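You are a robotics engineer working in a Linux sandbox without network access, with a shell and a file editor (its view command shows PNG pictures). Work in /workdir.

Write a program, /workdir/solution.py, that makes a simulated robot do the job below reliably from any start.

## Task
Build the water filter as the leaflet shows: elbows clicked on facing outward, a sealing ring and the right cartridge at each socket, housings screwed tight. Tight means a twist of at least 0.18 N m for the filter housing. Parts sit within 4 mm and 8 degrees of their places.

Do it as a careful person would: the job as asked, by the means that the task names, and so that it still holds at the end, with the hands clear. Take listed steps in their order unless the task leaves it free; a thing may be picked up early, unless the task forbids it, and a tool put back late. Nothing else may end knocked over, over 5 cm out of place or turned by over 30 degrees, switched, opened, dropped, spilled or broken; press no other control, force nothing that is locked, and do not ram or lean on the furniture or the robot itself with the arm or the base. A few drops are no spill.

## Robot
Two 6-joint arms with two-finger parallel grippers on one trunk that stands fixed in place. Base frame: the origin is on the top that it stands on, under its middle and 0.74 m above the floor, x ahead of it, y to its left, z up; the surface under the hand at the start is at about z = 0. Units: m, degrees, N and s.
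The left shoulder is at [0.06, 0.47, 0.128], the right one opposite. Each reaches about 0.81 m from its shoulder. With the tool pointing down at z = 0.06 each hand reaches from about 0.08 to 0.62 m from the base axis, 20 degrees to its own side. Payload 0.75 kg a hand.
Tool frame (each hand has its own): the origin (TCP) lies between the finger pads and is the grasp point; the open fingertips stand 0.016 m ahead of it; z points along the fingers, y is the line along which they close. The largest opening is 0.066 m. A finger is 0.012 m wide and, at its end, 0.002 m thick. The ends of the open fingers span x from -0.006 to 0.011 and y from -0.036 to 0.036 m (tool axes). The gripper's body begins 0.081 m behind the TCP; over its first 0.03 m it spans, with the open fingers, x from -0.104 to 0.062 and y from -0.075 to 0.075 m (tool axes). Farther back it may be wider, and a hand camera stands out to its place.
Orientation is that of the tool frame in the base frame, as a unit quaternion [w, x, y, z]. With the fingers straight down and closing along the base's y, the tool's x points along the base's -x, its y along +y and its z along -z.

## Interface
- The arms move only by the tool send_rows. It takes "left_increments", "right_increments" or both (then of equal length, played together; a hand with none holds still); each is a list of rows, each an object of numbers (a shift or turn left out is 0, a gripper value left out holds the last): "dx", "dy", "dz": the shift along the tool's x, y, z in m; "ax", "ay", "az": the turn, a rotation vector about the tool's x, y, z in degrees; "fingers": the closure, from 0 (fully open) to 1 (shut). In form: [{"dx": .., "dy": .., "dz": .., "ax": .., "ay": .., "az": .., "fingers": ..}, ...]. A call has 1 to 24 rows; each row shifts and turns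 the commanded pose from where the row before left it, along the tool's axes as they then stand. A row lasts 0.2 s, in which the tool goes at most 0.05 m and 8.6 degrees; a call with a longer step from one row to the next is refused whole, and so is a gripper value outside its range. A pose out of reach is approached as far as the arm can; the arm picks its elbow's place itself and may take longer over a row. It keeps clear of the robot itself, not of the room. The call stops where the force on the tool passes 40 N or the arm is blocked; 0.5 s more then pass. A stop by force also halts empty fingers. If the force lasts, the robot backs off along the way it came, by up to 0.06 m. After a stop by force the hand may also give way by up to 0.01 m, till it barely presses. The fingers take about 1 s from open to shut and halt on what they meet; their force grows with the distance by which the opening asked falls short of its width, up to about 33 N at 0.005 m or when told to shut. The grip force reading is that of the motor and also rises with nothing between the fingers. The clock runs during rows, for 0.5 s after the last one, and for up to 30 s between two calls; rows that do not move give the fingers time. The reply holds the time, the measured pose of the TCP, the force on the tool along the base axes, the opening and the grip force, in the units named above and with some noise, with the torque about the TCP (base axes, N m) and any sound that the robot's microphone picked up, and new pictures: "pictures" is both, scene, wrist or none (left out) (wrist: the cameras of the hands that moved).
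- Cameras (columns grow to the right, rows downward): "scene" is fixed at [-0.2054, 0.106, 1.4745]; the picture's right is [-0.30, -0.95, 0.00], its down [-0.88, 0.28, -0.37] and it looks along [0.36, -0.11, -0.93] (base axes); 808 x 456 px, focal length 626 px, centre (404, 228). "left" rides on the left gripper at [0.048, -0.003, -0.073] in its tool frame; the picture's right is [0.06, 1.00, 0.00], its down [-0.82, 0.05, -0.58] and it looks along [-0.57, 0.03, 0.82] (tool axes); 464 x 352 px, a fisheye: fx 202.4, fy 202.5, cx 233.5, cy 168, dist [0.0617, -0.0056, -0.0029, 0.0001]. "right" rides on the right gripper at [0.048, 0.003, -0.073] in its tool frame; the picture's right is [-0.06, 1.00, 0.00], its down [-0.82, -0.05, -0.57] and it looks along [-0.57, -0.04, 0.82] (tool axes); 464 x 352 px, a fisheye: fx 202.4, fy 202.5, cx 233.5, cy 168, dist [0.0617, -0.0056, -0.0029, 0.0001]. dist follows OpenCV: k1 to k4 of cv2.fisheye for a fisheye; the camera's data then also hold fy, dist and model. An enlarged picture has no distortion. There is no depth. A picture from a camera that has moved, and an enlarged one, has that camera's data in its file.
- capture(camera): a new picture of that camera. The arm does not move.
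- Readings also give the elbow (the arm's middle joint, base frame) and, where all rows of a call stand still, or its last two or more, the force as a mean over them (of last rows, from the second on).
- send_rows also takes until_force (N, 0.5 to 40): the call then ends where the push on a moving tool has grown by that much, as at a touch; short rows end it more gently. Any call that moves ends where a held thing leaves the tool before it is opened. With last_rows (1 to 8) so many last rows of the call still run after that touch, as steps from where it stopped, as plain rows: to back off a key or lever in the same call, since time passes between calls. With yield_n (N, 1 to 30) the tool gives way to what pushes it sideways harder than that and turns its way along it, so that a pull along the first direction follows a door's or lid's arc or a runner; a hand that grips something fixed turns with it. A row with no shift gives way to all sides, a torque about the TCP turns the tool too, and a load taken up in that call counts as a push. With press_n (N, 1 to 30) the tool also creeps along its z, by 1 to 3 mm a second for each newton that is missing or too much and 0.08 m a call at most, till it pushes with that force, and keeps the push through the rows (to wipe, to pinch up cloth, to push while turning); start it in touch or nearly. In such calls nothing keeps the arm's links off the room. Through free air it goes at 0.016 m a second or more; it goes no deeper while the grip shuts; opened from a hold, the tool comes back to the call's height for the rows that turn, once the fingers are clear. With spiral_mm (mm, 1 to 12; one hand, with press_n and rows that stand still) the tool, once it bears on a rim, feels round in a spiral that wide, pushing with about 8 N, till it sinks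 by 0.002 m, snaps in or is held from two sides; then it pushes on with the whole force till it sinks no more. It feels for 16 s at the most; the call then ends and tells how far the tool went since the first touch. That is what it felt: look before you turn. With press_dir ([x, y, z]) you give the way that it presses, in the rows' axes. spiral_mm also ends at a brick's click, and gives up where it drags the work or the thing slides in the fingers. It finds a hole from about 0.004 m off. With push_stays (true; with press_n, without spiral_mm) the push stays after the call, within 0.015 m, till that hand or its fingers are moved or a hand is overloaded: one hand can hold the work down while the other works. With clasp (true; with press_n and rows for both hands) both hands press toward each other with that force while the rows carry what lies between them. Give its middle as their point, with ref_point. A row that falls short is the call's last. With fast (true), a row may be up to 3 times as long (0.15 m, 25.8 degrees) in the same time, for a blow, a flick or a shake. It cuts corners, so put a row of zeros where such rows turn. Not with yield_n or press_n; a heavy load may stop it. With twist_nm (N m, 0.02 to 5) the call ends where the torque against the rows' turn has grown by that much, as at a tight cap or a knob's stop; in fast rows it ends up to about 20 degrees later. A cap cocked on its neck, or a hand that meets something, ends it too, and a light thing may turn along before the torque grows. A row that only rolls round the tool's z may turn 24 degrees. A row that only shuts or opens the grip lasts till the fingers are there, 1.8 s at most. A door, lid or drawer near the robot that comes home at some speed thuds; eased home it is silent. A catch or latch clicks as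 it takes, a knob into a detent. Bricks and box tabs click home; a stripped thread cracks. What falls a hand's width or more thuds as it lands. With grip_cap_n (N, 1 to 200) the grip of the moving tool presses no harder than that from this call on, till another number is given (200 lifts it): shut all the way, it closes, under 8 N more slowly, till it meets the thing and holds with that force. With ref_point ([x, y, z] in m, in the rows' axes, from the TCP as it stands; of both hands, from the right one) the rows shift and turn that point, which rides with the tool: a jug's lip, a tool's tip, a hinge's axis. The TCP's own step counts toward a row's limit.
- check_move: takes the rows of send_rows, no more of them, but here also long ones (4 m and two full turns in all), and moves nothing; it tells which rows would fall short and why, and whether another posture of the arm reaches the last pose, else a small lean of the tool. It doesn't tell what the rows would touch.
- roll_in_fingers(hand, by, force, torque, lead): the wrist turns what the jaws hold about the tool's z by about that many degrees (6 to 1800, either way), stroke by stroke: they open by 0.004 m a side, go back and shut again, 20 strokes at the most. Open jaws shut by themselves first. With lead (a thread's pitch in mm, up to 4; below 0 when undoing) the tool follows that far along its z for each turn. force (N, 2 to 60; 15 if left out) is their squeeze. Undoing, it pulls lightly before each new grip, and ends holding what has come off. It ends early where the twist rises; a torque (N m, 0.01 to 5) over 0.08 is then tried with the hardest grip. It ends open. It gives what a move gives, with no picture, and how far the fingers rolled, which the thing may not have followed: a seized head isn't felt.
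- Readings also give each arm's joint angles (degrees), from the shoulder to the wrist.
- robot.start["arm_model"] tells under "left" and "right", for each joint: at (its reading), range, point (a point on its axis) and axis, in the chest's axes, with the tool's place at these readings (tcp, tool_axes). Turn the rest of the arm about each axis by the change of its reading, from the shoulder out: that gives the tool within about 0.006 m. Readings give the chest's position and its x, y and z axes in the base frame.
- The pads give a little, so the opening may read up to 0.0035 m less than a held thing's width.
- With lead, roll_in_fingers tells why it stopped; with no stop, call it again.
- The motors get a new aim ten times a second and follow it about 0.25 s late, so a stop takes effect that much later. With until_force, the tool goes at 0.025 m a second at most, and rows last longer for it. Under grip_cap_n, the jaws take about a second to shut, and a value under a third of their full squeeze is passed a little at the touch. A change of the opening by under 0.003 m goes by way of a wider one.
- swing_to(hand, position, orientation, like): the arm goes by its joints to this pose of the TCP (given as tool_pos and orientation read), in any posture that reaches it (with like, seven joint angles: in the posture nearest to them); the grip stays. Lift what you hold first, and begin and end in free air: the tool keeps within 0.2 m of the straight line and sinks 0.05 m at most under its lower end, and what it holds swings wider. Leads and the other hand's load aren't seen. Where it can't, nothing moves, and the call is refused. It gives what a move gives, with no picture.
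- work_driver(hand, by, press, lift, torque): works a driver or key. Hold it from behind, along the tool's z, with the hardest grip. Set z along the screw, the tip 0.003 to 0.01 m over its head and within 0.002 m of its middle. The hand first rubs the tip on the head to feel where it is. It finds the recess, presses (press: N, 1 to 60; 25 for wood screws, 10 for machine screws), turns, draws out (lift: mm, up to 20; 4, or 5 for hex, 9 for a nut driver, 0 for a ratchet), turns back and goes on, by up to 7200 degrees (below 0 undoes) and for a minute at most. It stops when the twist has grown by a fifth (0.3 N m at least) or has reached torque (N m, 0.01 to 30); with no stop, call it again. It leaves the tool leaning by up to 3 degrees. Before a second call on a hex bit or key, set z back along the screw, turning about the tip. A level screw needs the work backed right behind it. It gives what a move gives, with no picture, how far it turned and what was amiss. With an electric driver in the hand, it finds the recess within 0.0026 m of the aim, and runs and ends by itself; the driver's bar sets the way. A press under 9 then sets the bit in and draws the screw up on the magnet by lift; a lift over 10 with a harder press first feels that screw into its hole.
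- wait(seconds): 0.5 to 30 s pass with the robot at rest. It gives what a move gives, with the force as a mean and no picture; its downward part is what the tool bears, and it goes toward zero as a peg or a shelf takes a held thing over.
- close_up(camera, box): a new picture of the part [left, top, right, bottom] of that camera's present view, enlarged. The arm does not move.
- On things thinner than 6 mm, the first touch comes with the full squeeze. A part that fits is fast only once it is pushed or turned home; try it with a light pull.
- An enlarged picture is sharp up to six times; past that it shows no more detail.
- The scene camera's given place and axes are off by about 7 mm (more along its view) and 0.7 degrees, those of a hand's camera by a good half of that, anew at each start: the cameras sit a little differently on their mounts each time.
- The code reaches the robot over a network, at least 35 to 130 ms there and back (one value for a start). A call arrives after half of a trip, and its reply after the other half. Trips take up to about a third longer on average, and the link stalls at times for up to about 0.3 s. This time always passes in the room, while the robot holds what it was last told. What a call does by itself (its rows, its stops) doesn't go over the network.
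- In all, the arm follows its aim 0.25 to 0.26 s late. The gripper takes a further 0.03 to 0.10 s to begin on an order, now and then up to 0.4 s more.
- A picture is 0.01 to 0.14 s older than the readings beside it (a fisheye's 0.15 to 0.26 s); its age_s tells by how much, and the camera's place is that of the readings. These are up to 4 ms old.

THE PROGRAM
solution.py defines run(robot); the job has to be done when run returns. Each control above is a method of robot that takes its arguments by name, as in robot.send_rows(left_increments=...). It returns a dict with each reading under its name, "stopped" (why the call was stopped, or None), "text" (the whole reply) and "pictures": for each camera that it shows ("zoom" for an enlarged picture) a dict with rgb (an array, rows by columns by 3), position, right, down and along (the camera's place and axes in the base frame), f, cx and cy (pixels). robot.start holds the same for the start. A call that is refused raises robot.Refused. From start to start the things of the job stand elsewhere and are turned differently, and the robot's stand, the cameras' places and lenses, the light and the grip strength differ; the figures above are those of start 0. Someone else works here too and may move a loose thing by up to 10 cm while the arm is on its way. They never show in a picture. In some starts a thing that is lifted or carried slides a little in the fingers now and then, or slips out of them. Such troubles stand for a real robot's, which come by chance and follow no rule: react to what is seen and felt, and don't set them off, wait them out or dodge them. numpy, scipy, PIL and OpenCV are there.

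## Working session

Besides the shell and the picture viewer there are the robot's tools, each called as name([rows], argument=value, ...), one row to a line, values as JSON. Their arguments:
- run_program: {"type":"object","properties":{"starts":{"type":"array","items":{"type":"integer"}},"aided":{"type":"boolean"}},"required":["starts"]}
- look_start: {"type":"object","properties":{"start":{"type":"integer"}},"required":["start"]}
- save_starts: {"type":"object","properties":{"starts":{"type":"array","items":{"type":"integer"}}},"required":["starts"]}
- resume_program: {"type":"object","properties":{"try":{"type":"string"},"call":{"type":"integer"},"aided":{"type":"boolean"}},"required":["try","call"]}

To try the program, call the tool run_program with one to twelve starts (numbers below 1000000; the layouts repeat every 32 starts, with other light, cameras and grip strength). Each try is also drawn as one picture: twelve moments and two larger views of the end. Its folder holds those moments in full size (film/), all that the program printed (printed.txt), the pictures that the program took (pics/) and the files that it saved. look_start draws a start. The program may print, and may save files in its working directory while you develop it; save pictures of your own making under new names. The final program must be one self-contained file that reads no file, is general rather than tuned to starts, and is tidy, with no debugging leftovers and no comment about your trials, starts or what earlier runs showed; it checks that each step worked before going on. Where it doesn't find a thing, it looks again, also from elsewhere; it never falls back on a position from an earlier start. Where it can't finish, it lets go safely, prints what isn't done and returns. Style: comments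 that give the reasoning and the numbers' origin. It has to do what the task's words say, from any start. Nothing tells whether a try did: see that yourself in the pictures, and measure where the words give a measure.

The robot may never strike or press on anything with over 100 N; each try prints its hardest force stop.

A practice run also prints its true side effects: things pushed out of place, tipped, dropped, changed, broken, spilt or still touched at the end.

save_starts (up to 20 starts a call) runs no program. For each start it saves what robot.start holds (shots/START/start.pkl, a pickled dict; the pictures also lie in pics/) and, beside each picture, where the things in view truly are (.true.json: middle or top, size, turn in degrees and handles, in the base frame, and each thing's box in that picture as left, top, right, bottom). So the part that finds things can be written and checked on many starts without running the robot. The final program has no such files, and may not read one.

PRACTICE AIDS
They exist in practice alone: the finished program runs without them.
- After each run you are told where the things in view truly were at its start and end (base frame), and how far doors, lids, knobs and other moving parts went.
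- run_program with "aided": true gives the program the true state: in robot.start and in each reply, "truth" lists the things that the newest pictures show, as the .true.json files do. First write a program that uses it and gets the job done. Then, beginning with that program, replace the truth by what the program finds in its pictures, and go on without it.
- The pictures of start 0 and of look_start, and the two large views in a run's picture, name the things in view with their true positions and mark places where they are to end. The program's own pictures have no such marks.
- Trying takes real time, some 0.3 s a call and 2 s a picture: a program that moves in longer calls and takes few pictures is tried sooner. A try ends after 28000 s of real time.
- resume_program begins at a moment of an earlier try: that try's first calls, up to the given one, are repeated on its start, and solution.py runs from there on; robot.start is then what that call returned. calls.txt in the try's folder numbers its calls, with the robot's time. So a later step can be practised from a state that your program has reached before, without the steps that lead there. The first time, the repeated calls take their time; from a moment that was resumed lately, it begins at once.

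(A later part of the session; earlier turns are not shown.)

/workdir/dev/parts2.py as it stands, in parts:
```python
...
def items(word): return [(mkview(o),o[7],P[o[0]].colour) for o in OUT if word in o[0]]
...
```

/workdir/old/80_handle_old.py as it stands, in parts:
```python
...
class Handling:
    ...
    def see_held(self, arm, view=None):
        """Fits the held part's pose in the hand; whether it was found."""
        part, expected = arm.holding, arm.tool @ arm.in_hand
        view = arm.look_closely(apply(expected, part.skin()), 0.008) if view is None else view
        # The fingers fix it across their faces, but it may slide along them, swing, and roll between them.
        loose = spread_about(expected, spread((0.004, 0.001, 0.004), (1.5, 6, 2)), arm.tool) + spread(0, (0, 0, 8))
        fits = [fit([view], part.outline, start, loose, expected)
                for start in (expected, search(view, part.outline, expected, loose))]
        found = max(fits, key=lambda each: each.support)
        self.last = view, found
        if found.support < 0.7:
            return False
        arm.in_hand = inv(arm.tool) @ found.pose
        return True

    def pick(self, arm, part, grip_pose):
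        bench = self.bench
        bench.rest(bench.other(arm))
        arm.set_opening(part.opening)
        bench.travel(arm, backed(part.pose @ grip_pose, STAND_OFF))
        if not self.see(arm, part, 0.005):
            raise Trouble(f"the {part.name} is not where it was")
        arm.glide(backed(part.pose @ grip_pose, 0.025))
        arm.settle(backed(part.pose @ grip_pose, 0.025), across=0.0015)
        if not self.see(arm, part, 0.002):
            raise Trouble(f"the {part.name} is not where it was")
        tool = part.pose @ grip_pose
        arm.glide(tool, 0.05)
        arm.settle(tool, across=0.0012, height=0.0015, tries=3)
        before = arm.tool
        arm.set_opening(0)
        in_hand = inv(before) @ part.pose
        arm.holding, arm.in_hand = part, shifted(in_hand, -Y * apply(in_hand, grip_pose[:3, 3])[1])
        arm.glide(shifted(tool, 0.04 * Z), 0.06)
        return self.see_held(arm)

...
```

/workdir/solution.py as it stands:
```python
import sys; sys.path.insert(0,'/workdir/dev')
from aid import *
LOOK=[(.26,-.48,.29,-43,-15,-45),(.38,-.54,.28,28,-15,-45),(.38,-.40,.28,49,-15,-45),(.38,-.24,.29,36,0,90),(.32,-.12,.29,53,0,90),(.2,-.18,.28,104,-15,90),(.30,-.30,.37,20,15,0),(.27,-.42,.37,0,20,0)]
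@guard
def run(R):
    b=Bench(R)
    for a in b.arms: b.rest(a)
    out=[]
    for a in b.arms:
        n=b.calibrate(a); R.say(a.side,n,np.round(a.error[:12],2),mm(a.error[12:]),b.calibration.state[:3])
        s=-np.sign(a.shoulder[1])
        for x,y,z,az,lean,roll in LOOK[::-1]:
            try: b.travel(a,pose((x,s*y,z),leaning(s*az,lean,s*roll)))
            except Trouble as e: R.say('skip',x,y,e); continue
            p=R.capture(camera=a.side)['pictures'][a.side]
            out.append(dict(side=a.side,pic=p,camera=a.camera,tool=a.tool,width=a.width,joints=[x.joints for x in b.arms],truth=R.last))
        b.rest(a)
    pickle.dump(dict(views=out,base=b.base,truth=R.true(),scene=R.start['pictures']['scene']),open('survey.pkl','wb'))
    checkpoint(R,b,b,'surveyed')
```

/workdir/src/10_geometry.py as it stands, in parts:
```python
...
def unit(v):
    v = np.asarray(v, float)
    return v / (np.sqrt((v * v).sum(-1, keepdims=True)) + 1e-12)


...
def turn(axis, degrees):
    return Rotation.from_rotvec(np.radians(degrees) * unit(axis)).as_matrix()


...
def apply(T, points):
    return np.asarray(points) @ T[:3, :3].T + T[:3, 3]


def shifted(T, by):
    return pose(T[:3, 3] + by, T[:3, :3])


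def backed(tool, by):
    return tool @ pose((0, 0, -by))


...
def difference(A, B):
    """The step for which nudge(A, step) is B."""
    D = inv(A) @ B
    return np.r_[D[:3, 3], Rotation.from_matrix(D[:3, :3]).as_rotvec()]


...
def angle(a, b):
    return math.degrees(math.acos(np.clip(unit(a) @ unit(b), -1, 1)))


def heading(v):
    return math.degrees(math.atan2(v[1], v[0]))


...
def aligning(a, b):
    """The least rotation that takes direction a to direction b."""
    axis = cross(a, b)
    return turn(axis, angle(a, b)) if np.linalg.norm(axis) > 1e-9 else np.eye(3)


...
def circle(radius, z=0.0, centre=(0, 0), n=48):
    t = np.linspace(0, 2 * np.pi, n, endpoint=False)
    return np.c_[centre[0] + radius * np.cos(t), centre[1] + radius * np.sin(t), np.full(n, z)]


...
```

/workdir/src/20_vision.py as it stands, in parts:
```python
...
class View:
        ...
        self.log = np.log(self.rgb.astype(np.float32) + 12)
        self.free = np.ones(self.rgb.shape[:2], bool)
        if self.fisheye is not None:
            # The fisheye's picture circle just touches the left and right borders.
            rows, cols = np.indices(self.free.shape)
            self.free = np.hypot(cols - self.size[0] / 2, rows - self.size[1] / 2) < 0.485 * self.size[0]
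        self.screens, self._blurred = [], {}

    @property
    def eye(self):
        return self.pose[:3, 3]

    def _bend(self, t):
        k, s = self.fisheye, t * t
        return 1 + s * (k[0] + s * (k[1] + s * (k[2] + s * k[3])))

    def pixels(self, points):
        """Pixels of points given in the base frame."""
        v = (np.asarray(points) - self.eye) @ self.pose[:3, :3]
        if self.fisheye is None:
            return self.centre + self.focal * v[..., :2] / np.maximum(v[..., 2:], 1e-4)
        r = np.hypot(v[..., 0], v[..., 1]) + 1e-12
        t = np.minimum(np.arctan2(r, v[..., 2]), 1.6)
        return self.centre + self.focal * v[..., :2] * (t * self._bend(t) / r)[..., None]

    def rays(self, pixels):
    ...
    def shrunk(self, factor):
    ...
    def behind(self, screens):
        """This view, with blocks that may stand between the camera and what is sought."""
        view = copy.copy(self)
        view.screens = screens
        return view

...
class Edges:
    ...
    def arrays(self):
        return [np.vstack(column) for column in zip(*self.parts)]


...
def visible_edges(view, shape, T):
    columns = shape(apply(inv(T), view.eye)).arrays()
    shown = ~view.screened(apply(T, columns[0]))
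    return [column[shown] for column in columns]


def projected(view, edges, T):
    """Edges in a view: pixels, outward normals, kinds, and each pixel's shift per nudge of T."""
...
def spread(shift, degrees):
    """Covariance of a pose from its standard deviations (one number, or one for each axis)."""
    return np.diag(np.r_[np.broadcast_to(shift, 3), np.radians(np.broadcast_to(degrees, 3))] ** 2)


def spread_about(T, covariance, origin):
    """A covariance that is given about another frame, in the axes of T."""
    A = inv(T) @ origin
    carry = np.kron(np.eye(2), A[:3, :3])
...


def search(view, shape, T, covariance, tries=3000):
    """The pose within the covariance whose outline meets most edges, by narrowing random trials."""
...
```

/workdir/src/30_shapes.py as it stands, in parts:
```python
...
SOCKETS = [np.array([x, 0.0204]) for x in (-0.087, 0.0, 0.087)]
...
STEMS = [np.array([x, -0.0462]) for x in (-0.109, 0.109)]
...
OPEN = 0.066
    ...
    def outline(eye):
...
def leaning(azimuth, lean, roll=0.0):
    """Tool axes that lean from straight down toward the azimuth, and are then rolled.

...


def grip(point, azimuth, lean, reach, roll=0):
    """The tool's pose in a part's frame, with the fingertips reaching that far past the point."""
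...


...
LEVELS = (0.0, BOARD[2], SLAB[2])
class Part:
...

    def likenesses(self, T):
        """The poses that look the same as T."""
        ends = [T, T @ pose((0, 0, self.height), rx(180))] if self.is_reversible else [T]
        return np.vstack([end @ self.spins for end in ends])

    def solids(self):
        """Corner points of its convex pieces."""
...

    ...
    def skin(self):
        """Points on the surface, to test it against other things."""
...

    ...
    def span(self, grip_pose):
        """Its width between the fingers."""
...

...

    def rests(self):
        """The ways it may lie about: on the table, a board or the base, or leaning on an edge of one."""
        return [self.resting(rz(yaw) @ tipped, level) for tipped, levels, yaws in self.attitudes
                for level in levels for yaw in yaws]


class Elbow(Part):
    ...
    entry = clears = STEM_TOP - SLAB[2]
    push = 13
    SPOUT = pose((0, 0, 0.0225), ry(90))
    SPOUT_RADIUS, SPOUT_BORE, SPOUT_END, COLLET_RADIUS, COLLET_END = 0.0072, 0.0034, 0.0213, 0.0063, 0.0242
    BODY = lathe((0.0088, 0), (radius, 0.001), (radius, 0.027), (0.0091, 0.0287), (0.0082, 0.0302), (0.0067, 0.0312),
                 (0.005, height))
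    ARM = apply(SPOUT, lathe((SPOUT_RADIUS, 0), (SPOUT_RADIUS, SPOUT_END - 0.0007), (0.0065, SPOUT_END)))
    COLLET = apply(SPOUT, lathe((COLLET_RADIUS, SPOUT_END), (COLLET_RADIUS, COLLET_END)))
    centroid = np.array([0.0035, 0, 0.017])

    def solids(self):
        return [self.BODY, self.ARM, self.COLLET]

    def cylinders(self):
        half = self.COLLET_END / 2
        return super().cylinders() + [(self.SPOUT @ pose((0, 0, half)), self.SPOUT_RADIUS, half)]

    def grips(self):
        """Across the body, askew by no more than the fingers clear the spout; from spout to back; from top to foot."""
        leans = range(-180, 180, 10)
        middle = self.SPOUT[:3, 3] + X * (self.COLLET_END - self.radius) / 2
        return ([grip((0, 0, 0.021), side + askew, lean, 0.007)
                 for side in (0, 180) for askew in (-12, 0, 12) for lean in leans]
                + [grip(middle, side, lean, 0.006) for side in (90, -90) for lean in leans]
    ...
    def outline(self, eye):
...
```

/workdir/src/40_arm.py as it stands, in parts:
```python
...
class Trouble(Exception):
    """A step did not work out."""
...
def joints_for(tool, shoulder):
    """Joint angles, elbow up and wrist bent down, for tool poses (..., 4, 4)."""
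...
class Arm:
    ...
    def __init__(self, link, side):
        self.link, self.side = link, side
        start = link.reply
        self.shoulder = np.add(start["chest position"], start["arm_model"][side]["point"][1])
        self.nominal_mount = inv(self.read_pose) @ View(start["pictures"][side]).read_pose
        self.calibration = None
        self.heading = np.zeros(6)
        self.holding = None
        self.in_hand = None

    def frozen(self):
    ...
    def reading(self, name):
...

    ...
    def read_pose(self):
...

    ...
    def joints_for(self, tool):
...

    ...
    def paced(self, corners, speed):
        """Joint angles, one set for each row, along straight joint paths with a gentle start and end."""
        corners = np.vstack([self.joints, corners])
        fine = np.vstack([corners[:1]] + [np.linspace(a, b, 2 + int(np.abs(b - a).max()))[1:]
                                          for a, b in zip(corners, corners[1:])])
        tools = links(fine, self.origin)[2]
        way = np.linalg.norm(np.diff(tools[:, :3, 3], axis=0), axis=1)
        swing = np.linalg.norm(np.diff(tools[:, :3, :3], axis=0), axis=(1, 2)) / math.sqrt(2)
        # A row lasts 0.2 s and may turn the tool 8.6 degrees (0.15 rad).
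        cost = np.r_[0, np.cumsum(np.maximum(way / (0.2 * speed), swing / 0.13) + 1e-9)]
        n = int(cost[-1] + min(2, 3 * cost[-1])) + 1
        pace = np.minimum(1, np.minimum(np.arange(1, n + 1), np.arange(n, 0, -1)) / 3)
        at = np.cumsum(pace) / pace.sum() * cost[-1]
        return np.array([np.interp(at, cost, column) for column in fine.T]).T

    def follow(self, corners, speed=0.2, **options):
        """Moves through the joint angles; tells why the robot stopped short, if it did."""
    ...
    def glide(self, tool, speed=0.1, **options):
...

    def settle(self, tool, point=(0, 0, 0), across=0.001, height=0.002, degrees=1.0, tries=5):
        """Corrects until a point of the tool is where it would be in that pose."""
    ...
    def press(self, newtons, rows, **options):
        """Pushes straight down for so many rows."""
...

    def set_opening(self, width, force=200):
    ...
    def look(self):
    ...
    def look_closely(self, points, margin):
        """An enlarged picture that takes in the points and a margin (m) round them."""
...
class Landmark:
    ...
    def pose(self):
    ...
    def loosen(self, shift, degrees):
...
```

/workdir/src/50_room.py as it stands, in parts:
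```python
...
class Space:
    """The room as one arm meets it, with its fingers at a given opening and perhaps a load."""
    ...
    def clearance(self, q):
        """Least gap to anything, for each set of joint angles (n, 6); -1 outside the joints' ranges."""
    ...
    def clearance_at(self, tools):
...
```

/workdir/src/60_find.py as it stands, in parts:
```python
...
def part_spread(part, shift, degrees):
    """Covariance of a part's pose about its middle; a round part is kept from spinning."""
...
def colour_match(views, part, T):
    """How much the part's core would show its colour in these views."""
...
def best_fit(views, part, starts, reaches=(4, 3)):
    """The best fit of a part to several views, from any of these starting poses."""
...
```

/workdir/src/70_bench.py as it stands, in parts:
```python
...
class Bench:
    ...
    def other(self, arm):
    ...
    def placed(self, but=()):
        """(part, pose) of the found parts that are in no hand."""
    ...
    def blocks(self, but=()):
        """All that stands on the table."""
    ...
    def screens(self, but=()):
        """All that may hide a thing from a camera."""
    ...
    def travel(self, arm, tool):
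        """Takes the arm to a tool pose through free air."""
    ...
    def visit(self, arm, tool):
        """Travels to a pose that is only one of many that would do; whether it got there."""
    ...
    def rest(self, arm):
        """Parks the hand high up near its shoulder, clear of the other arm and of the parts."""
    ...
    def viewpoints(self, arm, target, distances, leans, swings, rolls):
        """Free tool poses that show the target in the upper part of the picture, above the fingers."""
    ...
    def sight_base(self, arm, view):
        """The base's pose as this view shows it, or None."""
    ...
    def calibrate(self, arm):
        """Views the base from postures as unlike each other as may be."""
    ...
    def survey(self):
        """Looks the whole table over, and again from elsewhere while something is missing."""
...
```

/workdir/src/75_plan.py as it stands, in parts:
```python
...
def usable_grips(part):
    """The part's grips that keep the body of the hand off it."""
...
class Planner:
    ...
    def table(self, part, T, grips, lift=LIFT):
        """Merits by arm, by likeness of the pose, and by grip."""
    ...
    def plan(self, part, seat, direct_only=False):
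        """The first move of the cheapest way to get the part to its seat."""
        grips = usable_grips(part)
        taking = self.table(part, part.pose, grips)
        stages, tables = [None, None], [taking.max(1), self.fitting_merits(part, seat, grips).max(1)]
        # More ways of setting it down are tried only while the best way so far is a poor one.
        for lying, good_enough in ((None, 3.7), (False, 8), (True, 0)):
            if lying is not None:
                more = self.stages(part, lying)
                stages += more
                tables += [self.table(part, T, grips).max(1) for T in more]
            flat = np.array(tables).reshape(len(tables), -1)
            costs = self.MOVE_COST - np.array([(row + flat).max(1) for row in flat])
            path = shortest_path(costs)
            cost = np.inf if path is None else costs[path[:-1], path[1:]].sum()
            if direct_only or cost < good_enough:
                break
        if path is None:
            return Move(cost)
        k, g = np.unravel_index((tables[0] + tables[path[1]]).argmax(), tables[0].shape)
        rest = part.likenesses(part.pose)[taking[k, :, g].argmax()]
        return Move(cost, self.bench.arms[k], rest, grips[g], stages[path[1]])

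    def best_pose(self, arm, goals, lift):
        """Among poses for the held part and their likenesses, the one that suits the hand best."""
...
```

```bash
cd /workdir; python3 - <<'E'
p='src/40_arm.py'; s=open(p).read()
s=s.replace('''        # A row lasts 0.2 s and may turn the tool 8.6 degrees (0.15 rad).
        cost = np.r_[0, np.cumsum(np.maximum(way / (0.2 * speed), swing / 0.13) + 1e-9)]
''','''        # A row lasts 0.2 s. A turn counts as the way of a point 0.3 m out, so that at
        # the top speed of 0.2 m/s it stays under the 8.6 degrees that a row may have.
        cost = np.r_[0, np.cumsum(np.maximum(way, 0.3 * swing) / (0.2 * speed) + 1e-9)]
''')
open(p,'w').write(s)
E
cat > src/80_handle.py <<'E'
# ---------------------------------------------------------------------------
# Looking closely at parts, picking them up and putting them down.
# ---------------------------------------------------------------------------

# The share of its outline that a part must show in an enlarged picture.
SEEN = 0.7


class Handling:
    def __init__(self, bench):
        self.bench, self.planner = bench, Planner(bench)

    # -- Looking.

    def close_view(self, arm, part, T, margin):
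        return arm.look_closely(apply(T, part.skin()), margin).behind(self.bench.screens([part]))

    def see(self, arm, part, shift):
        """Fits a resting part anew, within about shift of where it was; whether it is there."""
        view = self.close_view(arm, part, part.pose, 0.006 + 2 * shift)
        loose = spread_about(part.pose, spread((shift, shift, 0.003), (2, 2, 4)), pose(part.middle))
        found = fit_near(view, part.outline, part.pose, loose)
        if found.support > SEEN:
            part.pose = found.pose
        return found.support > SEEN

    def see_held(self, arm):
        """Fits the held part's pose in the hand; whether it was found."""
        part, tool = arm.holding, arm.tool
        if arm.width < 0.008:
            arm.holding = arm.in_hand = None
            raise Trouble(f"the {part.name} has slipped out of the fingers")
        for margin, swings in ((0.01, [0]), (0.04, [0, -15, 15, -30, 30, -50, 50])):
            view, fits = self.close_view(arm, part, tool @ arm.in_hand, margin), []
            for swing in swings:
                # The fingers fix it across their faces, but it may slide along them, swing, and roll between them.
                T = tool @ pose(axes=ry(swing)) @ arm.in_hand
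                loose = spread_about(T, spread((0.004, 0.001, 0.004), (1.5, 6, 2)), tool) + spread(0, (0, 0, 8))
                fits.append(fit_near(view, part.outline, T, loose))
            found = max(fits, key=lambda each: each.support)
            if found.support > SEEN:
                arm.in_hand = inv(tool) @ found.pose
                return True
        return False

    def close_views(self, part):
        """Enlarged pictures of a part from three sides."""
        bench, views = self.bench, []
        for arm in sorted(bench.arms, key=lambda arm: np.linalg.norm(part.middle - arm.shoulder)):
            near = 0.13 + 0.6 * part.height
            poses = bench.viewpoints(arm, part.middle, (near, near + 0.05, near + 0.11), (-15, 0, 15, 30, 45),
                                     range(-90, 91, 30), (0, 90, -90))
            eyes = (poses @ arm.nominal_mount)[:, :3, 3] - part.middle
            lines = part.middle + np.linspace(0.1, 1, 30)[:, None, None] * eyes
            open_view = np.min([block.distance(lines).min(0) for block in bench.screens([part])], 0) > 0.005
            merit = np.where(open_view, -2 * np.linalg.norm(eyes, axis=1), -np.inf)
            while len(views) < 3 and np.isfinite(merit).any():
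                sides = [np.linalg.norm(unit(eyes) - unit(view.eye - part.middle), axis=1) for view in views]
                k = np.argmax(merit + (np.min(sides, 0) if views else 0))
                merit[k] = -np.inf
                bench.rest(bench.other(arm))
                if bench.visit(arm, poses[k]):
                    views.append(self.close_view(arm, part, part.pose, 0.022))
        if not views:
            raise Trouble(f"the {part.name} cannot be looked at")
        return views

    def inspect(self, part):
        """Settles which way round a part lies, which the wide pictures leave in doubt."""
        views = self.close_views(part)
        # Some 1.2 pixels to the millimetre let the first fits reach far enough.
        views = [view.shrunk(max(1, round(view.focal[0] / np.linalg.norm(view.eye - part.middle) / 1200))) for view in views]
        found = best_fit(views, part, part.alternatives(), reaches=(8, 5, 3))
        if found.support < SEEN or colour_match(views, part, found.pose) < part.least_colour:
            raise Trouble(f"the {part.name} is not where it was")
        part.pose = found.pose

    def check_surroundings(self, arm, tool):
        """From well back, makes sure that the tall things round a place still stand where they did."""
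        bench = self.bench
        poses = np.array([backed(tool, back) for back in (0.16, 0.13, 0.1)])
        poses = poses[bench.space(arm).clearance_at(poses) > 0.01]
        if not len(poses) or not bench.visit(arm, poses[0]):
            return
        view = arm.look()
        for part, T in bench.placed():
            if part.seat is None and part.height > 0.05 and np.linalg.norm(part.middle - tool[:3, 3]) < 0.25:
                found = fit([view.behind(bench.screens([part]))], part.outline, T, part_spread(part, 0.004, 3), reaches=(4, 3, 2))
                if found.visible > 0.6 * len(part.outline(apply(inv(T), view.eye)).arrays()[0]) and found.support < 0.45:
                    raise Trouble(f"the {part.name} has been moved")

    # -- Taking and leaving.

    def move_in(self, arm, tool, speed=0.05):
        """Goes straight to a pose close to things, and does not push on if something is in the way."""
        if arm.glide(tool, speed) or gap(arm.tool, tool)[0] > 0.007:
            raise Trouble(f"the {arm.side} hand met something")
        arm.settle(tool, across=0.0012, height=0.0015, tries=3)

    def reach(self, arm, part, grip_pose):
        """Brings the open fingers round a part, looking at it twice on the way in."""
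        bench = self.bench
        bench.rest(bench.other(arm))
        arm.set_opening(part.opening)
        if part.seat is None:
            self.check_surroundings(arm, part.pose @ grip_pose)
        bench.travel(arm, backed(part.pose @ grip_pose, STAND_OFF))
        arm.is_at_work = True
        for shift, back in ((0.005, 0.025), (0.002, 0)):
            if not self.see(arm, part, shift):
                raise Trouble(f"the {part.name} is not where it was")
            self.move_in(arm, backed(part.pose @ grip_pose, back))

    def squeeze(self, arm, part, grip_pose):
        arm.set_opening(0)
        # The pads give by up to 3.5 mm, and a housing's tube is as much thinner than its collar.
        if not -0.009 < arm.width - part.span(grip_pose) < 0.004:
            raise Trouble(f"the fingers closed to {arm.width:.3f} m on the {part.name}")

    def pick(self, part, move):
        arm, part.pose = move.arm, move.rest
        self.reach(arm, part, move.grip)
        tool = arm.tool
        self.squeeze(arm, part, move.grip)
        in_hand = inv(tool) @ part.pose
        # Closing draws the part to the middle between the fingers.
        arm.holding, arm.in_hand = part, shifted(in_hand, -Y * apply(in_hand, move.grip[:3, 3])[1])
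        arm.glide(shifted(tool, LIFT * Z), 0.06)
        if not self.see_held(arm):
            arm.glide(tool, 0.04)
            self.let_go(arm)
            raise Trouble(f"the {part.name} was not seen in the hand")
        arm.is_at_work = False

    def withdraw(self, arm, opening):
        """Opens the fingers and draws them straight back."""
        arm.set_opening(opening)
        start = arm.tool
        for back in (0.02, STAND_OFF):
            arm.glide(backed(start, back), 0.06)
        arm.is_at_work = False

    def let_go(self, arm):
        part = arm.holding
        part.pose = arm.tool @ arm.in_hand
        arm.holding = arm.in_hand = None
        self.withdraw(arm, part.opening)

    def set_down(self, arm, stages):
        """Stands or lays the held part on the table, in whichever of these poses suits the hand best."""
        part = arm.holding
        for height in (LIFT, 0.015):
            goal = self.planner.best_pose(arm, stages, LIFT)
            self.bench.travel(arm, shifted(goal, height * Z) @ inv(arm.in_hand))
            self.see_held(arm)
            stages = [goal]
        self.move_in(arm, shifted(goal, 0.003 * Z) @ inv(arm.in_hand), 0.03)
        arm.press(2, 6)
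        self.let_go(arm)
        part.pose = shifted(goal, (part.pose - goal)[:3, 3] * [1, 1, 0])
        if not self.see(arm, part, 0.005):
            raise Trouble(f"the {part.name} did not stay as it was set down")

    def free_hand(self, arm):
        """After a mishap: draws the hand back, and puts down what it holds."""
        part = arm.holding
        if part is not None and arm.width > 0.008:
            if arm.is_at_work:
                arm.glide(shifted(arm.tool, LIFT * Z), 0.04)
                arm.is_at_work = False
            self.set_down(arm, self.planner.stages(part, False) + self.planner.stages(part, True))
        arm.holding = arm.in_hand = None
        if arm.is_at_work:
            self.withdraw(arm, min(arm.width + 0.014, OPEN))
        arm.set_opening(OPEN)
E
cat > src/85_fit.py <<'E'
# ---------------------------------------------------------------------------
# Fitting parts to the base, and screwing the housings tight.
# ---------------------------------------------------------------------------

# A housing sinks two turns of its 4 mm thread. The task asks for 0.18 N m; the wrist's
# reading may be 0.1 N m off, and from about 0.6 N m on the loose base turns along.
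PITCH, THREAD, TIGHT = 0.004, 0.008, 0.33


class Fitting(Handling):
    def find_base(self, arm):
        """The base's pose as the hand sees it now; it may have been nudged, or moved altogether."""
        bench, picture = self.bench, arm.picture()
        for shift, degrees in ((0.0005, 0.2), (0.005, 3)):
            bench.base.loosen(shift, degrees)
            base = bench.sight_base(arm, arm.view(picture))
            if base is not None:
                return base
        return None

    def hover(self, arm, seat):
        """Brings the held part over its seat. Gives the base's pose, and the seat as turned to suit the hand."""
        bench, part, base = self.bench, arm.holding, None
        clear = part.clears + 0.012
        for extra in (0.06, 0.03, 0):
            goal = self.planner.best_pose(arm, [shifted(bench.base.pose @ seat, part.drop * Z)], clear - part.drop)
            seat = inv(bench.base.pose) @ shifted(goal, -part.drop * Z)
            tool = shifted(bench.base.pose @ seat, (clear + extra) * Z) @ inv(arm.in_hand)
            if extra and (base is not None or bench.space(arm).clearance_at(tool)[0] < 0.01):
                continue
            bench.travel(arm, tool)
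            seen = self.find_base(arm)
            base = base if seen is None else seen
            if not self.see_held(arm):
                raise Trouble(f"the {part.name} was not seen in the hand")
        if base is None:
            raise Trouble("the base is not where it was")
        return base, seat

    def lower(self, arm, goal, height, step):
        """Lowers the held part to a height over its goal in steps, each of which corrects the last."""
        now = (arm.tool @ arm.in_hand)[2, 3] - goal[2, 3]
        for level in np.linspace(now, height, 2 + int(abs(now - height) / step))[1:]:
            arm.glide(shifted(goal, level * Z) @ inv(arm.in_hand), 0.04)
            if (arm.tool @ arm.in_hand)[2, 3] - goal[2, 3] > level + 0.004:
                return

    def insert(self, arm, seat):
        part = arm.holding
        base, seat = self.hover(arm, seat)
        arm.is_at_work = True
        # If it catches on the rim, the aim is tried a millimetre to each side.
        for aside in np.vstack([np.zeros(3), circle(0.001, n=4)]):
            self.lower(arm, base @ seat, part.entry + 0.007, 0.012)
            seen = self.find_base(arm)
            base = base if seen is None else seen
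            self.see_held(arm)
            goal = shifted(base @ seat, aside)
            arm.settle(shifted(goal, (part.entry + 0.004) * Z) @ inv(arm.in_hand), arm.in_hand[:3, 3], 0.0006, 0.0015)
            self.lower(arm, goal, part.entry - 0.005, 0.003)
            self.see_held(arm)
            if (arm.tool @ arm.in_hand)[2, 3] - goal[2, 3] < part.entry - 0.0025:
                break
        else:
            raise Trouble(f"the {part.name} does not go onto its place")
        self.push_home(arm, goal)
        self.let_go(arm)
        return seat

    def push_home(self, arm, goal):
        part = arm.holding
        if part.kind == "elbow":
            if not any("snap" in arm.press(part.push + more, 10)["text"] for more in (0, 4, 8)):
                raise Trouble(f"the {part.name} did not click")
            return
        self.lower(arm, goal, part.drop + 0.001, 0.005)
        if part.push:
            arm.press(part.push, 5)

    def misfit(self, arm, part, seat):
        """How far (m, degrees) a part is seen to be from its seat."""
        seen = self.find_base(arm)
        goal = (self.bench.base.pose if seen is None else seen) @ seat
        part.pose = goal
        if not self.see(arm, part, 0.003):
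            raise Trouble(f"the {part.name} is not seen on its place")
        degrees = angle(part.pose[:3, 2], Z) if len(part.spins) > 1 else gap(goal, part.pose)[1]
        return gap(goal, part.pose)[0], degrees

    # -- Screwing.

    def stroke(self, housing):
        """The arm, and the grips on the cap that make the longest clockwise stroke with the least lean.

        The far socket may be out of reach of an upright hand. A leaning one goes round the housing's axis."""
        bench, azimuths, options = self.bench, np.arange(360, -360, -10), []
        place = pose(housing.pose[:3, 3])
        for arm, lean in itertools.product(bench.arms, (0, 7, -7, 14, -14, 21, -21)):
            grips = np.array([pose(0.114 * Z, leaning(azimuth, lean)) for azimuth in azimuths])
            q, space = arm.joints_for(place @ grips), Space(arm, bench.blocks([housing]), OPEN)
            # A nearly straight arm is too stiff along itself to give way to the housing.
            good = (space.clearance(q) > 0.004) & (q[:, 2] > 32)
            starts = space.clearance_at(backed(place @ grips, STAND_OFF)) > 0.004
            good[1:] &= np.abs(np.diff(q, axis=0)).max(1) < 25
            for first in np.flatnonzero(starts[:36]):
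                count = np.cumprod(good[first:first + 19]).sum()
                if count > 6:
                    merit = count - abs(lean) - np.abs(q[first:first + count, 5]).max() / 100 + q[first, 2] / 100
                    options.append((merit, arm, grips[first:first + count]))
        if not options:
            raise Trouble("no hand can turn the housing")
        _, arm, grips = max(options, key=lambda option: option[0])
        return arm, inv(housing.pose) @ place @ grips

    def twist(self, arm):
        """The torque against a clockwise turn. Only the last joint bears it, and that has little friction."""
        return -arm.reading("moment") @ arm.read_pose[:3, 2]

    def tighten(self, arm, centre):
        """Turns on in small steps; whether the twist gets as far as TIGHT."""
        for _ in range(8):
            if self.twist(arm) > TIGHT:
                return True
            arm.glide(pose(centre, rz(-1.5)) @ pose(-centre) @ arm.tool)
        return self.twist(arm) > TIGHT

    def screw(self, housing):
        """Turns a housing that rests on its thread until it is tight. Gives the arm that did it."""
        housing.pose = self.bench.base.pose @ housing.seat
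        arm, grips = self.stroke(housing)
        self.reach(arm, housing, grips[0])
        place = pose(housing.pose[:3, 3], aligning(housing.pose[:3, 2], Z) @ housing.pose[:3, :3])
        sinking = PITCH / 36 * np.arange(len(grips))
        for _ in range(int(1.5 * THREAD / sinking[-1]) + 1):
            self.move_in(arm, place @ grips[0])
            self.squeeze(arm, housing, grips[0])
            # Aiming a millimetre deeper keeps the housing on its thread.
            path = arm.joints_for([shifted(place @ T, -(0.001 + sunk) * Z) for T, sunk in zip(grips, sinking)])
            stopped = arm.follow(path[1:], 0.08, twist_nm=0.15)
            is_tight = (stopped or self.twist(arm) > 0.15) and self.tighten(arm, place[:3, 3])
            arm.set_opening(OPEN)
            if is_tight:
                self.withdraw(arm, OPEN)
                return arm
            done = np.abs(path - arm.joints).max(1).argmin()
            place = shifted(place, -min(sinking[done], place[2, 3] - housing.pose[2, 3] + THREAD) * Z)
            arm.follow(arm.joints_for(place @ grips[done::-1]))
        raise Trouble("the housing does not get tight")
E
cat > src/90_job.py <<'E'
# ---------------------------------------------------------------------------
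# The job, in the leaflet's order.
# ---------------------------------------------------------------------------

# The task allows 4 mm and 8 degrees; the pictures tell both to within a quarter of that.
ALLOWED = (0.003, 6)
ATTEMPTS = 5


class Job:
    def __init__(self, robot):
        self.bench = Bench(robot)
        self.hands = Fitting(self.bench)
        self.tight = []

    def steps(self):
        """(the parts of which one is needed, its seat on the base) for each step."""
        bench = self.bench
        # The blue elbow goes on IN and the green one on OUT, each with its spout away from the other.
        steps = [([elbow], pose((*stem, elbow.level), rz(yaw))) for elbow, stem, yaw in zip(bench.elbows, STEMS, (180, 0))]
        for parts in (bench.rings, bench.cartridges, bench.housings):
            seats = [pose((*socket, parts[0].level)) for socket in SOCKETS]
            # The farthest socket comes first, so that the hand need not reach over what it has fitted.
            for k in np.argsort([-apply(bench.base.pose, seat[:3, 3])[0] for seat in seats]):
                steps.append(([parts[k]] if parts is bench.cartridges else parts, seats[k]))
        return steps

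    def prepare(self):
        bench = self.bench
        for arm in bench.arms:
            bench.rest(arm)
        for arm in bench.arms:
            bench.calibrate(arm)
            bench.rest(arm)
        bench.survey()

    def recover(self):
        for arm in self.bench.arms:
            self.hands.free_hand(arm)
        self.bench.survey()

    def choose(self, parts, seat):
        """The loose part that is easiest to fit there."""
        loose = [part for part in parts if part.pose is not None and part.seat is None]
        if not loose:
            raise Trouble(f"no {parts[0].name} was found")
        goal = self.bench.base.pose @ seat
        there = [part for part in loose if np.linalg.norm(part.middle - apply(goal, part.centroid)) < 0.03]
        return min(there or loose, key=lambda part: self.hands.planner.plan(part, seat, direct_only=True).cost)

    def fit(self, part, seat):
        hands = self.hands
        if part.is_in_doubt:
            hands.inspect(part)
        for _ in range(4):
            move = hands.planner.plan(part, seat)
            if move.arm is None:
                break
            hands.pick(part, move)
            if move.stage is None:
                seat = hands.insert(move.arm, seat)
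                distance, degrees = hands.misfit(move.arm, part, seat)
                if distance > ALLOWED[0] or degrees > ALLOWED[1]:
                    raise Trouble(f"the {part.name} sits {distance:.4f} m and {degrees:.0f} degrees off")
                part.seat = seat
                return
            hands.set_down(move.arm, [move.stage])
        raise Trouble(f"no way was found to bring the {part.name} to its place")

    def screw(self, housing):
        arm, seat = self.hands.screw(housing), shifted(housing.seat, -THREAD * Z)
        if self.hands.misfit(arm, housing, seat)[0] > ALLOWED[0]:
            raise Trouble("the housing has stopped before the end of its thread")
        housing.seat = seat
        self.tight.append(housing)

    def fitted(self, parts, seat):
        """The one of the parts that has been fitted there, or None."""
        return next((part for part in parts if part.seat is not None and gap(part.seat, seat)[0] < 0.02), None)

    def is_done(self, parts, seat):
        part = self.fitted(parts, seat)
        return part is not None and (part.kind != "housing" or part in self.tight)

    def do(self, parts, seat):
        if self.fitted(parts, seat) is None:
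            self.fit(self.choose(parts, seat), seat)
        if not self.is_done(parts, seat):
            self.screw(self.fitted(parts, seat))

    def build(self):
        self.prepare()
        for parts, seat in self.steps():
            for attempt in range(ATTEMPTS):
                try:
                    if attempt:
                        self.recover()
                    self.do(parts, seat)
                    break
                except Trouble as trouble:
                    print(f"Trying again: {trouble}.")
            else:
                raise Trouble(f"the {parts[0].name} could not be fitted")

    def finish(self):
        for arm in self.bench.arms:
            try:
                self.hands.free_hand(arm)
                self.bench.rest(arm)
            except Trouble as trouble:
                print(f"The {arm.side} hand could not be cleared: {trouble}.")
        undone = [parts[0].name for parts, seat in self.steps() if not self.is_done(parts, seat)]
        print(f"Not done: {', '.join(undone)}." if undone else "The filter is built.")


def run(robot):
    job = Job(robot)
    try:
        job.build()
    except Trouble as trouble:
        print(f"Giving up: {trouble}.")
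    job.finish()
E
python3 - <<'E'
p='/workdir/src/20_vision.py'; s=open(p).read()
s+='''

def fit_near(view, shape, T, covariance):
    """A fit to one view, which searches first if the shape is too far off to be pulled in."""
    found = fit([view], shape, T, covariance)
    if found.support < 0.9:
        searched = fit([view], shape, search(view, shape, T, covariance), covariance, T)
        found = max(found, searched, key=lambda each: each.support)
    return found
'''
open(p,'w').write(s)
p='/workdir/src/40_arm.py'; s=open(p).read()
s=s.replace('''        self.holding = None
        self.in_hand = None
''','''        self.holding = self.in_hand = None
        # Whether the hand is so close to things that it has to leave the way it came.
        self.is_at_work = False
''')
open(p,'w').write(s)
p='/workdir/src/30_shapes.py'; s=open(p).read()
s=s.replace('''    def likenesses(self, T):
''','''    @property
    def is_in_doubt(self):
        return self.tilt > 20 and not self.is_reversible

    def alternatives(self):
        """The poses that a wide picture may confuse with the one that was found."""
        return [self.pose, self.pose @ pose((0, 0, self.height), rx(180))]

    def likenesses(self, T):
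''')
s=s.replace('''    centroid = np.array([0.0035, 0, 0.017])

''','''    centroid = np.array([0.0035, 0, 0.017])
    is_in_doubt = True

    def alternatives(self):
        turns = [rz(yaw) @ tipped for tipped, _, yaws in self.attitudes for yaw in yaws]
        return [self.pose] + [pose(self.middle - axes @ self.centroid, axes) for axes in turns]

''')
open(p,'w').write(s)
E
```

```text
(no output)
```

```bash
cd /workdir; python3 - <<'E'
p='/workdir/src/30_shapes.py'; s=open(p).read()
s=s.replace('''    def rests(self):
''','''    def grounded(self):
        """Its pose, set onto the table, a board or the base if it was seen within 4 mm of that."""
        gaps = np.array(LEVELS) - apply(self.pose, np.vstack(self.solids()))[:, 2].min()
        least = min(gaps, key=abs)
        return shifted(self.pose, least * Z * (abs(least) < 0.004))

    def rests(self):
''')
open(p,'w').write(s)
p='/workdir/src/75_plan.py'; s=open(p).read()
s=s.replace('''        grips = usable_grips(part)
        taking = self.table(part, part.pose, grips)
''','''        grips, start = usable_grips(part), part.grounded()
        taking = self.table(part, start, grips)
''').replace("rest = part.likenesses(part.pose)[taking","rest = part.likenesses(start)[taking")
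open(p,'w').write(s)
E
cat > dev/tail.py <<'E'

# ===================== development tail =====================
import pickle, time, traceback, sys, types, os
np.set_printoptions(suppress=True, linewidth=200)
_m = types.ModuleType('sol'); sys.modules['sol'] = _m
for _k, _v in list(globals().items()):
    if isinstance(_v, (type, types.FunctionType)) and _v.__module__ == __name__ and not _k.startswith('_'):
        _v.__module__ = 'sol'; setattr(_m, _k, _v)
class Spy:
    def __init__(s, robot):
        s.r = robot; s.start = robot.start; s.Refused = robot.Refused; s.n = 0; s.f = open('spy.txt', 'w'); s.t = 0; s.t0 = time.time(); s.last = None
    def __getattr__(s, name):
        def f(**k):
            r = getattr(s.r, name)(**k); s.n += 1; s.t = r.get('t', s.t); s.last = r.get('truth') or s.last
            d = {a: (len(b) if 'increments' in a else b) for a, b in k.items() if a != 'press_dir'}
            extra = [l for l in r['text'].split('\n') if not l.startswith(('left_', 'right_', 'chest', 't:', 'left joints', 'right joints', 'truth')) and 'times; it has' not in l]
            side = 'left' if 'left_increments' in k or k.get('hand') == 'left' else 'right'
            s.f.write(f"#{s.n} t={s.t} {name} {d} {r.get(side+'_tool_pos','')} F{r.get(side+'_contact_force','')} M{r.get(side+'_moment','')} w={r.get(side+'_grip_width','')} {' | '.join(extra)[:300]}\n"); s.f.flush()
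            return r
        return f
def say(*a):
    R.f.write(f'>> {R.n} ' + ' '.join(str(x) for x in a) + '\n'); R.f.flush()
def mm(v): return np.round(np.asarray(v) * 1000, 1)
def dd(A, B):
    d = difference(A, B); M = A[:3, :3]; return f"{mm(M@d[:3])}mm {np.round(np.degrees(M@d[3:]),1)}deg"
def overlay(view, shape, T, name):
    im = np.clip(np.exp(view.log) - 12, 0, 255).astype(np.uint8); im[~view.free] = im[~view.free] // 2 + np.array([0, 60, 0], np.uint8)
    for u in projected(view, visible_edges(view, shape, T), T)[0]:
        if np.abs(u).max() < 5000: cv2.circle(im, tuple(np.rint(u).astype(int).tolist()), 1 if view.fisheye is None and view.size[0] > 300 else 0, (255, 0, 255), -1)
    cv2.imwrite(f'o{R.n:04d}_{name}.jpg', im[:, :, ::-1])
def keep(name, *things):
    def slim(v):
        if isinstance(v, list): return [slim(x) for x in v]
        if isinstance(v, View): v = copy.copy(v); v._blurred = {}; v.log = v.log.astype(np.float16)
        return v
    pickle.dump([slim(v) for v in things], open(f'k{R.n:04d}_{name}.pkl', 'wb'))
def patch(owner, name):
    def deco(fn):
        old = owner[name] if isinstance(owner, dict) else getattr(owner, name)
        new = lambda *a, **k: fn(old, *a, **k)
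        owner.__setitem__(name, new) if isinstance(owner, dict) else setattr(owner, name, new)
    return deco
G = globals(); LAST = []
@patch(G, 'fit_near')
def _(old, view, shape, T, cov):
    f = old(view, shape, T, cov); LAST.append((view, shape, T, cov, f)); return f
def lastfit(name):
    if not LAST: return ''
    v, shape, T, cov, f = max(LAST, key=lambda e: e[4].support); n = len(LAST); overlay(v, shape, f.pose, name)
    if f.support < .8: keep(name, v, shape.__self__, T, cov)
    LAST.clear(); return f"sup {f.support:.2f} n{f.count}" + (f" x{n}" if n > 1 else '')
@patch(Handling, 'see')
def _(old, s, arm, part, shift):
    T = part.pose; ok = old(s, arm, part, shift); say('see', ok, lastfit('see'), dd(T, part.pose)); return ok
@patch(Handling, 'see_held')
def _(old, s, arm):
    T = arm.in_hand; ok = old(s, arm); d = difference(inv(T), inv(arm.in_hand))
    say('held', ok, lastfit('held'), 'tool-in-part', mm(d[:3]), np.round(np.degrees(d[3:]), 1), 'w', arm.width, ('foot ' + dd(s.goal, arm.tool @ arm.in_hand)) if getattr(s, 'goal', None) is not None else ''); return ok
@patch(Handling, 'inspect')
def _(old, s, part):
    T = part.pose; G['INSPECT'] = True
    try: old(s, part)
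    finally: G['INSPECT'] = False
    say('inspect', part.name, dd(T, part.pose), 'tilt', round(part.tilt), 'mid', mm(part.middle))
INSPECT = False
@patch(G, 'best_fit')
def _(old, views, part, starts, **k):
    f = old(views, part, starts, **k)
    if INSPECT:
        say('best_fit', round(f.support, 2), 'colour', round(colour_match(views, part, f.pose), 2), len(views)); keep('inspect', views, part)
        for i, v in enumerate(views): overlay(v, part.outline, f.pose, f'inspect{i}')
    return f
@patch(Handling, 'check_surroundings')
def _(old, s, arm, tool):
    plain = G['fit']; notes = []
    def spy(views, shape, T, *a, **k):
        f = plain(views, shape, T, *a, **k); notes.append(f"{shape.__self__.name[:3]} {f.support:.2f}/{f.visible/len(shape(apply(inv(T),views[0].eye)).arrays()[0]):.1f}"); return f
    G['fit'] = spy
    try: old(s, arm, tool)
    finally: G['fit'] = plain; say('around', *notes)
@patch(Planner, 'plan')
def _(old, s, part, seat, direct_only=False):
    t = time.process_time(); m = old(s, part, seat, direct_only)
    if not direct_only: say('PLAN', part.name, mm(part.middle), 'tilt', round(part.tilt), 'NONE' if m.arm is None else f"cost {m.cost:.1f} {m.arm.side} lean {angle((m.rest@m.grip)[:3,2],-Z):.0f} grip {angle(m.grip[:3,2],-Z):.0f}", '' if m.stage is None else f'stage {mm(m.stage[:3,3])} {angle(m.stage[:3,2],Z):.0f}', f'{time.process_time()-t:.0f}s')
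    return m
@patch(Fitting, 'find_base')
def _(old, s, arm):
    B = s.bench.base.pose; plain = G['fit']; seen = []
    def spy(views, shape, T, *a, **k):
        f = plain(views, shape, T, *a, **k); seen.append((views[0], f)); return f
    G['fit'] = spy
    try: b = old(s, arm)
    finally: G['fit'] = plain
    v, f = max(seen, key=lambda e: e[1].support); overlay(v, base_outline, f.pose, 'base')
    if b is None: keep('base', v, B)
    say('base', f'sup {f.support:.2f} n{f.count}', None if b is None else dd(B, b), '' if b is None else 'local ' + dd(s.bench.base.pose, b)); return b
@patch(Fitting, 'lower')
def _(old, s, arm, goal, height, step):
    s.goal = goal; old(s, arm, goal, height, step); say(f'lower {height*1000:.0f}', dd(goal, arm.tool @ arm.in_hand), 'F', arm.reading('contact_force'))
@patch(Fitting, 'misfit')
def _(old, s, arm, part, seat):
    s.goal = None; r = old(s, arm, part, seat); say('MISFIT', part.name, mm(r[0]), round(r[1], 1)); return r
@patch(Fitting, 'stroke')
def _(old, s, h):
    arm, g = old(s, h); say('stroke', arm.side, len(g), 'lean', round(angle(g[0][:3, 2], -Z))); return arm, g
@patch(Fitting, 'twist')
def _(old, s, arm):
    r = old(s, arm); say('twist', round(r, 2), 'z', mm(arm.tool[2, 3]), 'F', arm.reading('contact_force')); return r
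@patch(Bench, 'survey')
def _(old, s):
    t = time.process_time(); old(s); say('SURVEY', f'{time.process_time()-t:.0f}s', 'missing', [p.name for p in s.parts if p.pose is None], 'leaflet', s.leaflet is not None, [b.found for b in s.boards], 'base', mm(s.base.pose[:2, 3]), round(heading(s.base.pose[:3, 0]), 1))
@patch(Trouble, '__init__')
def _(old, s, *a):
    old(s, *a); say('TROUBLE', *a)
def checkpoint(job):
    link = job.bench.link; r, rep = link.robot, link.reply; link.robot = None; link.reply = {k: v for k, v in rep.items() if k != 'pictures'}
    lenses = link.lenses
    pickle.dump(job, open(f'ck_{R.n}.pkl', 'wb')); link.robot, link.reply = r, rep
@patch(Job, 'do')
def _(old, s, parts, seat):
    if not s.is_done(parts, seat):
        checkpoint(s); say('STEP', parts[0].name, f't={R.t} real={time.time()-R.t0:.0f} cpu={time.process_time():.0f}')
        if STOP_AT and parts[0].kind == STOP_AT: raise KeyboardInterrupt
    old(s, parts, seat)
@patch(Fitting, 'screw')
def _(old, s, h):
    checkpoint(JOB); say('SCREW'); return old(s, h)
_run = run
def run(robot):
    global R, JOB
    R = Spy(robot)
    try:
        if RESUME:
            JOB = pickle.load(open(f'/workdir/runs/{RESUME[0]}/ck_{RESUME[1]}.pkl', 'rb')); link = JOB.bench.link
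            link.robot, link.reply, R.n = R, {**link.reply, **R.start}, RESUME[1]; JOB.prepare = lambda: None
        else: JOB = Job(R)
        job = JOB; plain = G['Job']
        if RESUME: del JOB.prepare; plain.prepare = lambda s: None
        G['Job'] = lambda r: job
        _run(R)
    except KeyboardInterrupt: pass
    except Exception: say(traceback.format_exc()); print(traceback.format_exc()[-700:])
    say('END', f't={R.t} real={time.time()-R.t0:.0f} cpu={time.process_time():.0f}')
E
cat > dev/build.py <<'E'
"""build.py [final] | [run call] [stop=kind]"""
import glob,sys
text='\n\n'.join(open(f).read().rstrip('\n')+'\n' for f in sorted(glob.glob('/workdir/src/*.py')))
a=sys.argv[1:]
if a!=['final']:
    stop=[x[5:] for x in a if x.startswith('stop=')]; a=[x for x in a if not x.startswith('stop=')]
    text+=open('/workdir/dev/tail.py').read()+f"RESUME={(a[0],int(a[1])) if a else None}\nSTOP_AT={stop[0] if stop else None!r}\n"
open('/workdir/solution.py','w').write(text); compile(text,'s','exec'); print(text.count('\n'),'lines')
E
cd dev; python3 build.py; python3 -m pyflakes ../solution.py 2>&1 | head; cd ..; python3 -c "import solution"
```

```text
2497 lines
python3.13: No module named pyflakes
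```

run_program(starts=[21,15])

```text
start 21: the program ran to its end; ended at 650 s after 404 calls; force stops 0; side effects: wf seal0 is still touched; picture: runs/021_start21/film.png
truly, at the start (base frame, m): filter base middle [0.286, 0.008, 0.027], turned 6.0 degrees; sealing ring middle [0.248, 0.348, 0.023], turned 88.0 degrees; sediment cartridge middle [0.354, 0.262, 0.065], turned 88.0 degrees; sealing ring middle [0.244, 0.266, 0.023], turned 88.0 degrees; carbon cartridge middle [0.425, 0.179, 0.065], turned 113.0 degrees; sealing ring middle [0.241, 0.184, 0.023], turned 88.0 degrees; membrane cartridge middle [0.358, 0.384, 0.065], turned 161.0 degrees; filter housing middle [0.476, -0.299, 0.075], turned -88.0 degrees; filter housing middle [0.354, -0.379, 0.075], turned 94.0 degrees; filter housing middle [0.445, -0.504, 0.063], turned -98.0 degrees; blue elbow middle [0.313, -0.313, 0.028], turned -41.0 degrees; green elbow middle [0.271, -0.398, 0.028], turned 133.0 degrees; ribbed board middle [0.314, 0.264, 0.014], turned -92.0 degrees; leaflet middle [0.622, -0.043, 0.133], turned -89.0 degrees; peg board middle [0.366, -0.348, 0.012], turned -87.0 degrees
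truly, at the end (base frame, m): filter base middle [0.286, 0.008, 0.027], turned 6.0 degrees; sealing ring middle [0.247, 0.348, 0.064], turned 87.0 degrees; sediment cartridge middle [0.354, 0.262, 0.065], turned 88.0 degrees; sealing ring middle [0.244, 0.266, 0.023], turned 88.0 degrees; carbon cartridge middle [0.425, 0.179, 0.065], turned 113.0 degrees; sealing ring middle [0.241, 0.184, 0.023], turned 88.0 degrees; membrane cartridge middle [0.358, 0.384, 0.065], turned 161.0 degrees; filter housing middle [0.476, -0.299, 0.075], turned -88.0 degrees; filter housing middle [0.354, -0.379, 0.075], turned 94.0 degrees; filter housing middle [0.445, -0.504, 0.063], turned -98.0 degrees; blue elbow middle [0.177, -0.05, 0.046], turned 6.0 degrees; green elbow middle [0.406, -0.025, 0.046], turned 7.0 degrees; ribbed board middle [0.314, 0.264, 0.014], turned -92.0 degrees; peg board middle [0.366, -0.348, 0.012], turned -87.0 degrees; folded t-shirt middle [0.325, 0.7, 0.03], turned -89.0 degrees; folded t-shirt middle [0.333, 0.703, 0.01], turned -91.0 degrees
Trying again: the green elbow is not where it was.
Trying again: the green elbow does not go onto its place.
Trying again: the sealing ring sits badly in the hand.
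Trying again: the sealing ring sits badly in the hand.
Trying again: the sealing ring sits badly in the hand.
Trying again: the sealing ring sits badly in the hand.
Trying again: the sealing ring sits badly in the hand.
Giving up: the sealing ring could not be fitted.
The left hand could not be cleared: the sealing ring sits badly in the hand.
Not done: sealing ring, sealing ring, sealing ring, membrane cartridge, carbon cartridge, sediment cartridge, filter housing, filter housing, filter housing.

start 15: the program ran to its end; ended at 287 s after 174 calls; force stops 0; side effects: wf seal0 is still touched; picture: runs/021_start15/film.png
truly, at the start (base frame, m): filter base middle [0.326, -0.065, 0.027], turned 21.0 degrees; sealing ring middle [0.298, 0.298, 0.023], turned 83.0 degrees; sediment cartridge middle [0.397, 0.203, 0.065], turned 83.0 degrees; sealing ring middle [0.288, 0.216, 0.023], turned 83.0 degrees; carbon cartridge middle [0.389, 0.129, 0.065], turned 83.0 degrees; sealing ring middle [0.278, 0.135, 0.023], turned 83.0 degrees; membrane cartridge middle [0.408, 0.415, 0.053], turned 69.0 degrees; filter housing middle [0.377, -0.252, 0.075], turned 96.0 degrees; filter housing middle [0.45, -0.341, 0.075], turned -146.0 degrees; filter housing middle [0.379, -0.506, 0.063], turned -31.0 degrees; blue elbow middle [0.284, -0.255, 0.028], turned 35.0 degrees; green elbow middle [0.223, -0.325, 0.028], turned 167.0 degrees; ribbed board middle [0.358, 0.208, 0.014], turned -97.0 degrees; peg board middle [0.346, -0.342, 0.012], turned -84.0 degrees; leaflet middle [0.629, -0.077, 0.133], turned -90.0 degrees
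truly, at the end (base frame, m): filter base middle [0.326, -0.065, 0.027], turned 21.0 degrees; sealing ring middle [0.297, 0.297, 0.064], turned 83.0 degrees; sediment cartridge middle [0.397, 0.203, 0.065], turned 83.0 degrees; sealing ring middle [0.288, 0.216, 0.023], turned 83.0 degrees; carbon cartridge middle [0.389, 0.129, 0.065], turned 83.0 degrees; sealing ring middle [0.278, 0.135, 0.023], turned 83.0 degrees; membrane cartridge middle [0.408, 0.415, 0.053], turned 69.0 degrees; filter housing middle [0.377, -0.252, 0.075], turned 96.0 degrees; filter housing middle [0.45, -0.341, 0.075], turned -146.0 degrees; filter housing middle [0.379, -0.506, 0.063], turned -31.0 degrees; blue elbow middle [0.234, -0.149, 0.046], turned 20.0 degrees; green elbow middle [0.45, -0.067, 0.046], turned 20.0 degrees; ribbed board middle [0.358, 0.208, 0.014], turned -97.0 degrees; peg board middle [0.346, -0.342, 0.012], turned -84.0 degrees; folded t-shirt middle [0.325, 0.7, 0.03], turned -89.0 degrees; folded t-shirt middle [0.333, 0.703, 0.01], turned -91.0 degrees
Trying again: the sealing ring sits badly in the hand.
Trying again: the sealing ring sits badly in the hand.
Trying again: the sealing ring sits badly in the hand.
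Trying again: the sealing ring sits badly in the hand.
Trying again: the sealing ring sits badly in the hand.
Giving up: the sealing ring could not be fitted.
The left hand could not be cleared: the sealing ring sits badly in the hand.
Not done: sealing ring, sealing ring, sealing ring, membrane cartridge, carbon cartridge, sediment cartridge, filter housing, filter housing, filter housing.
```

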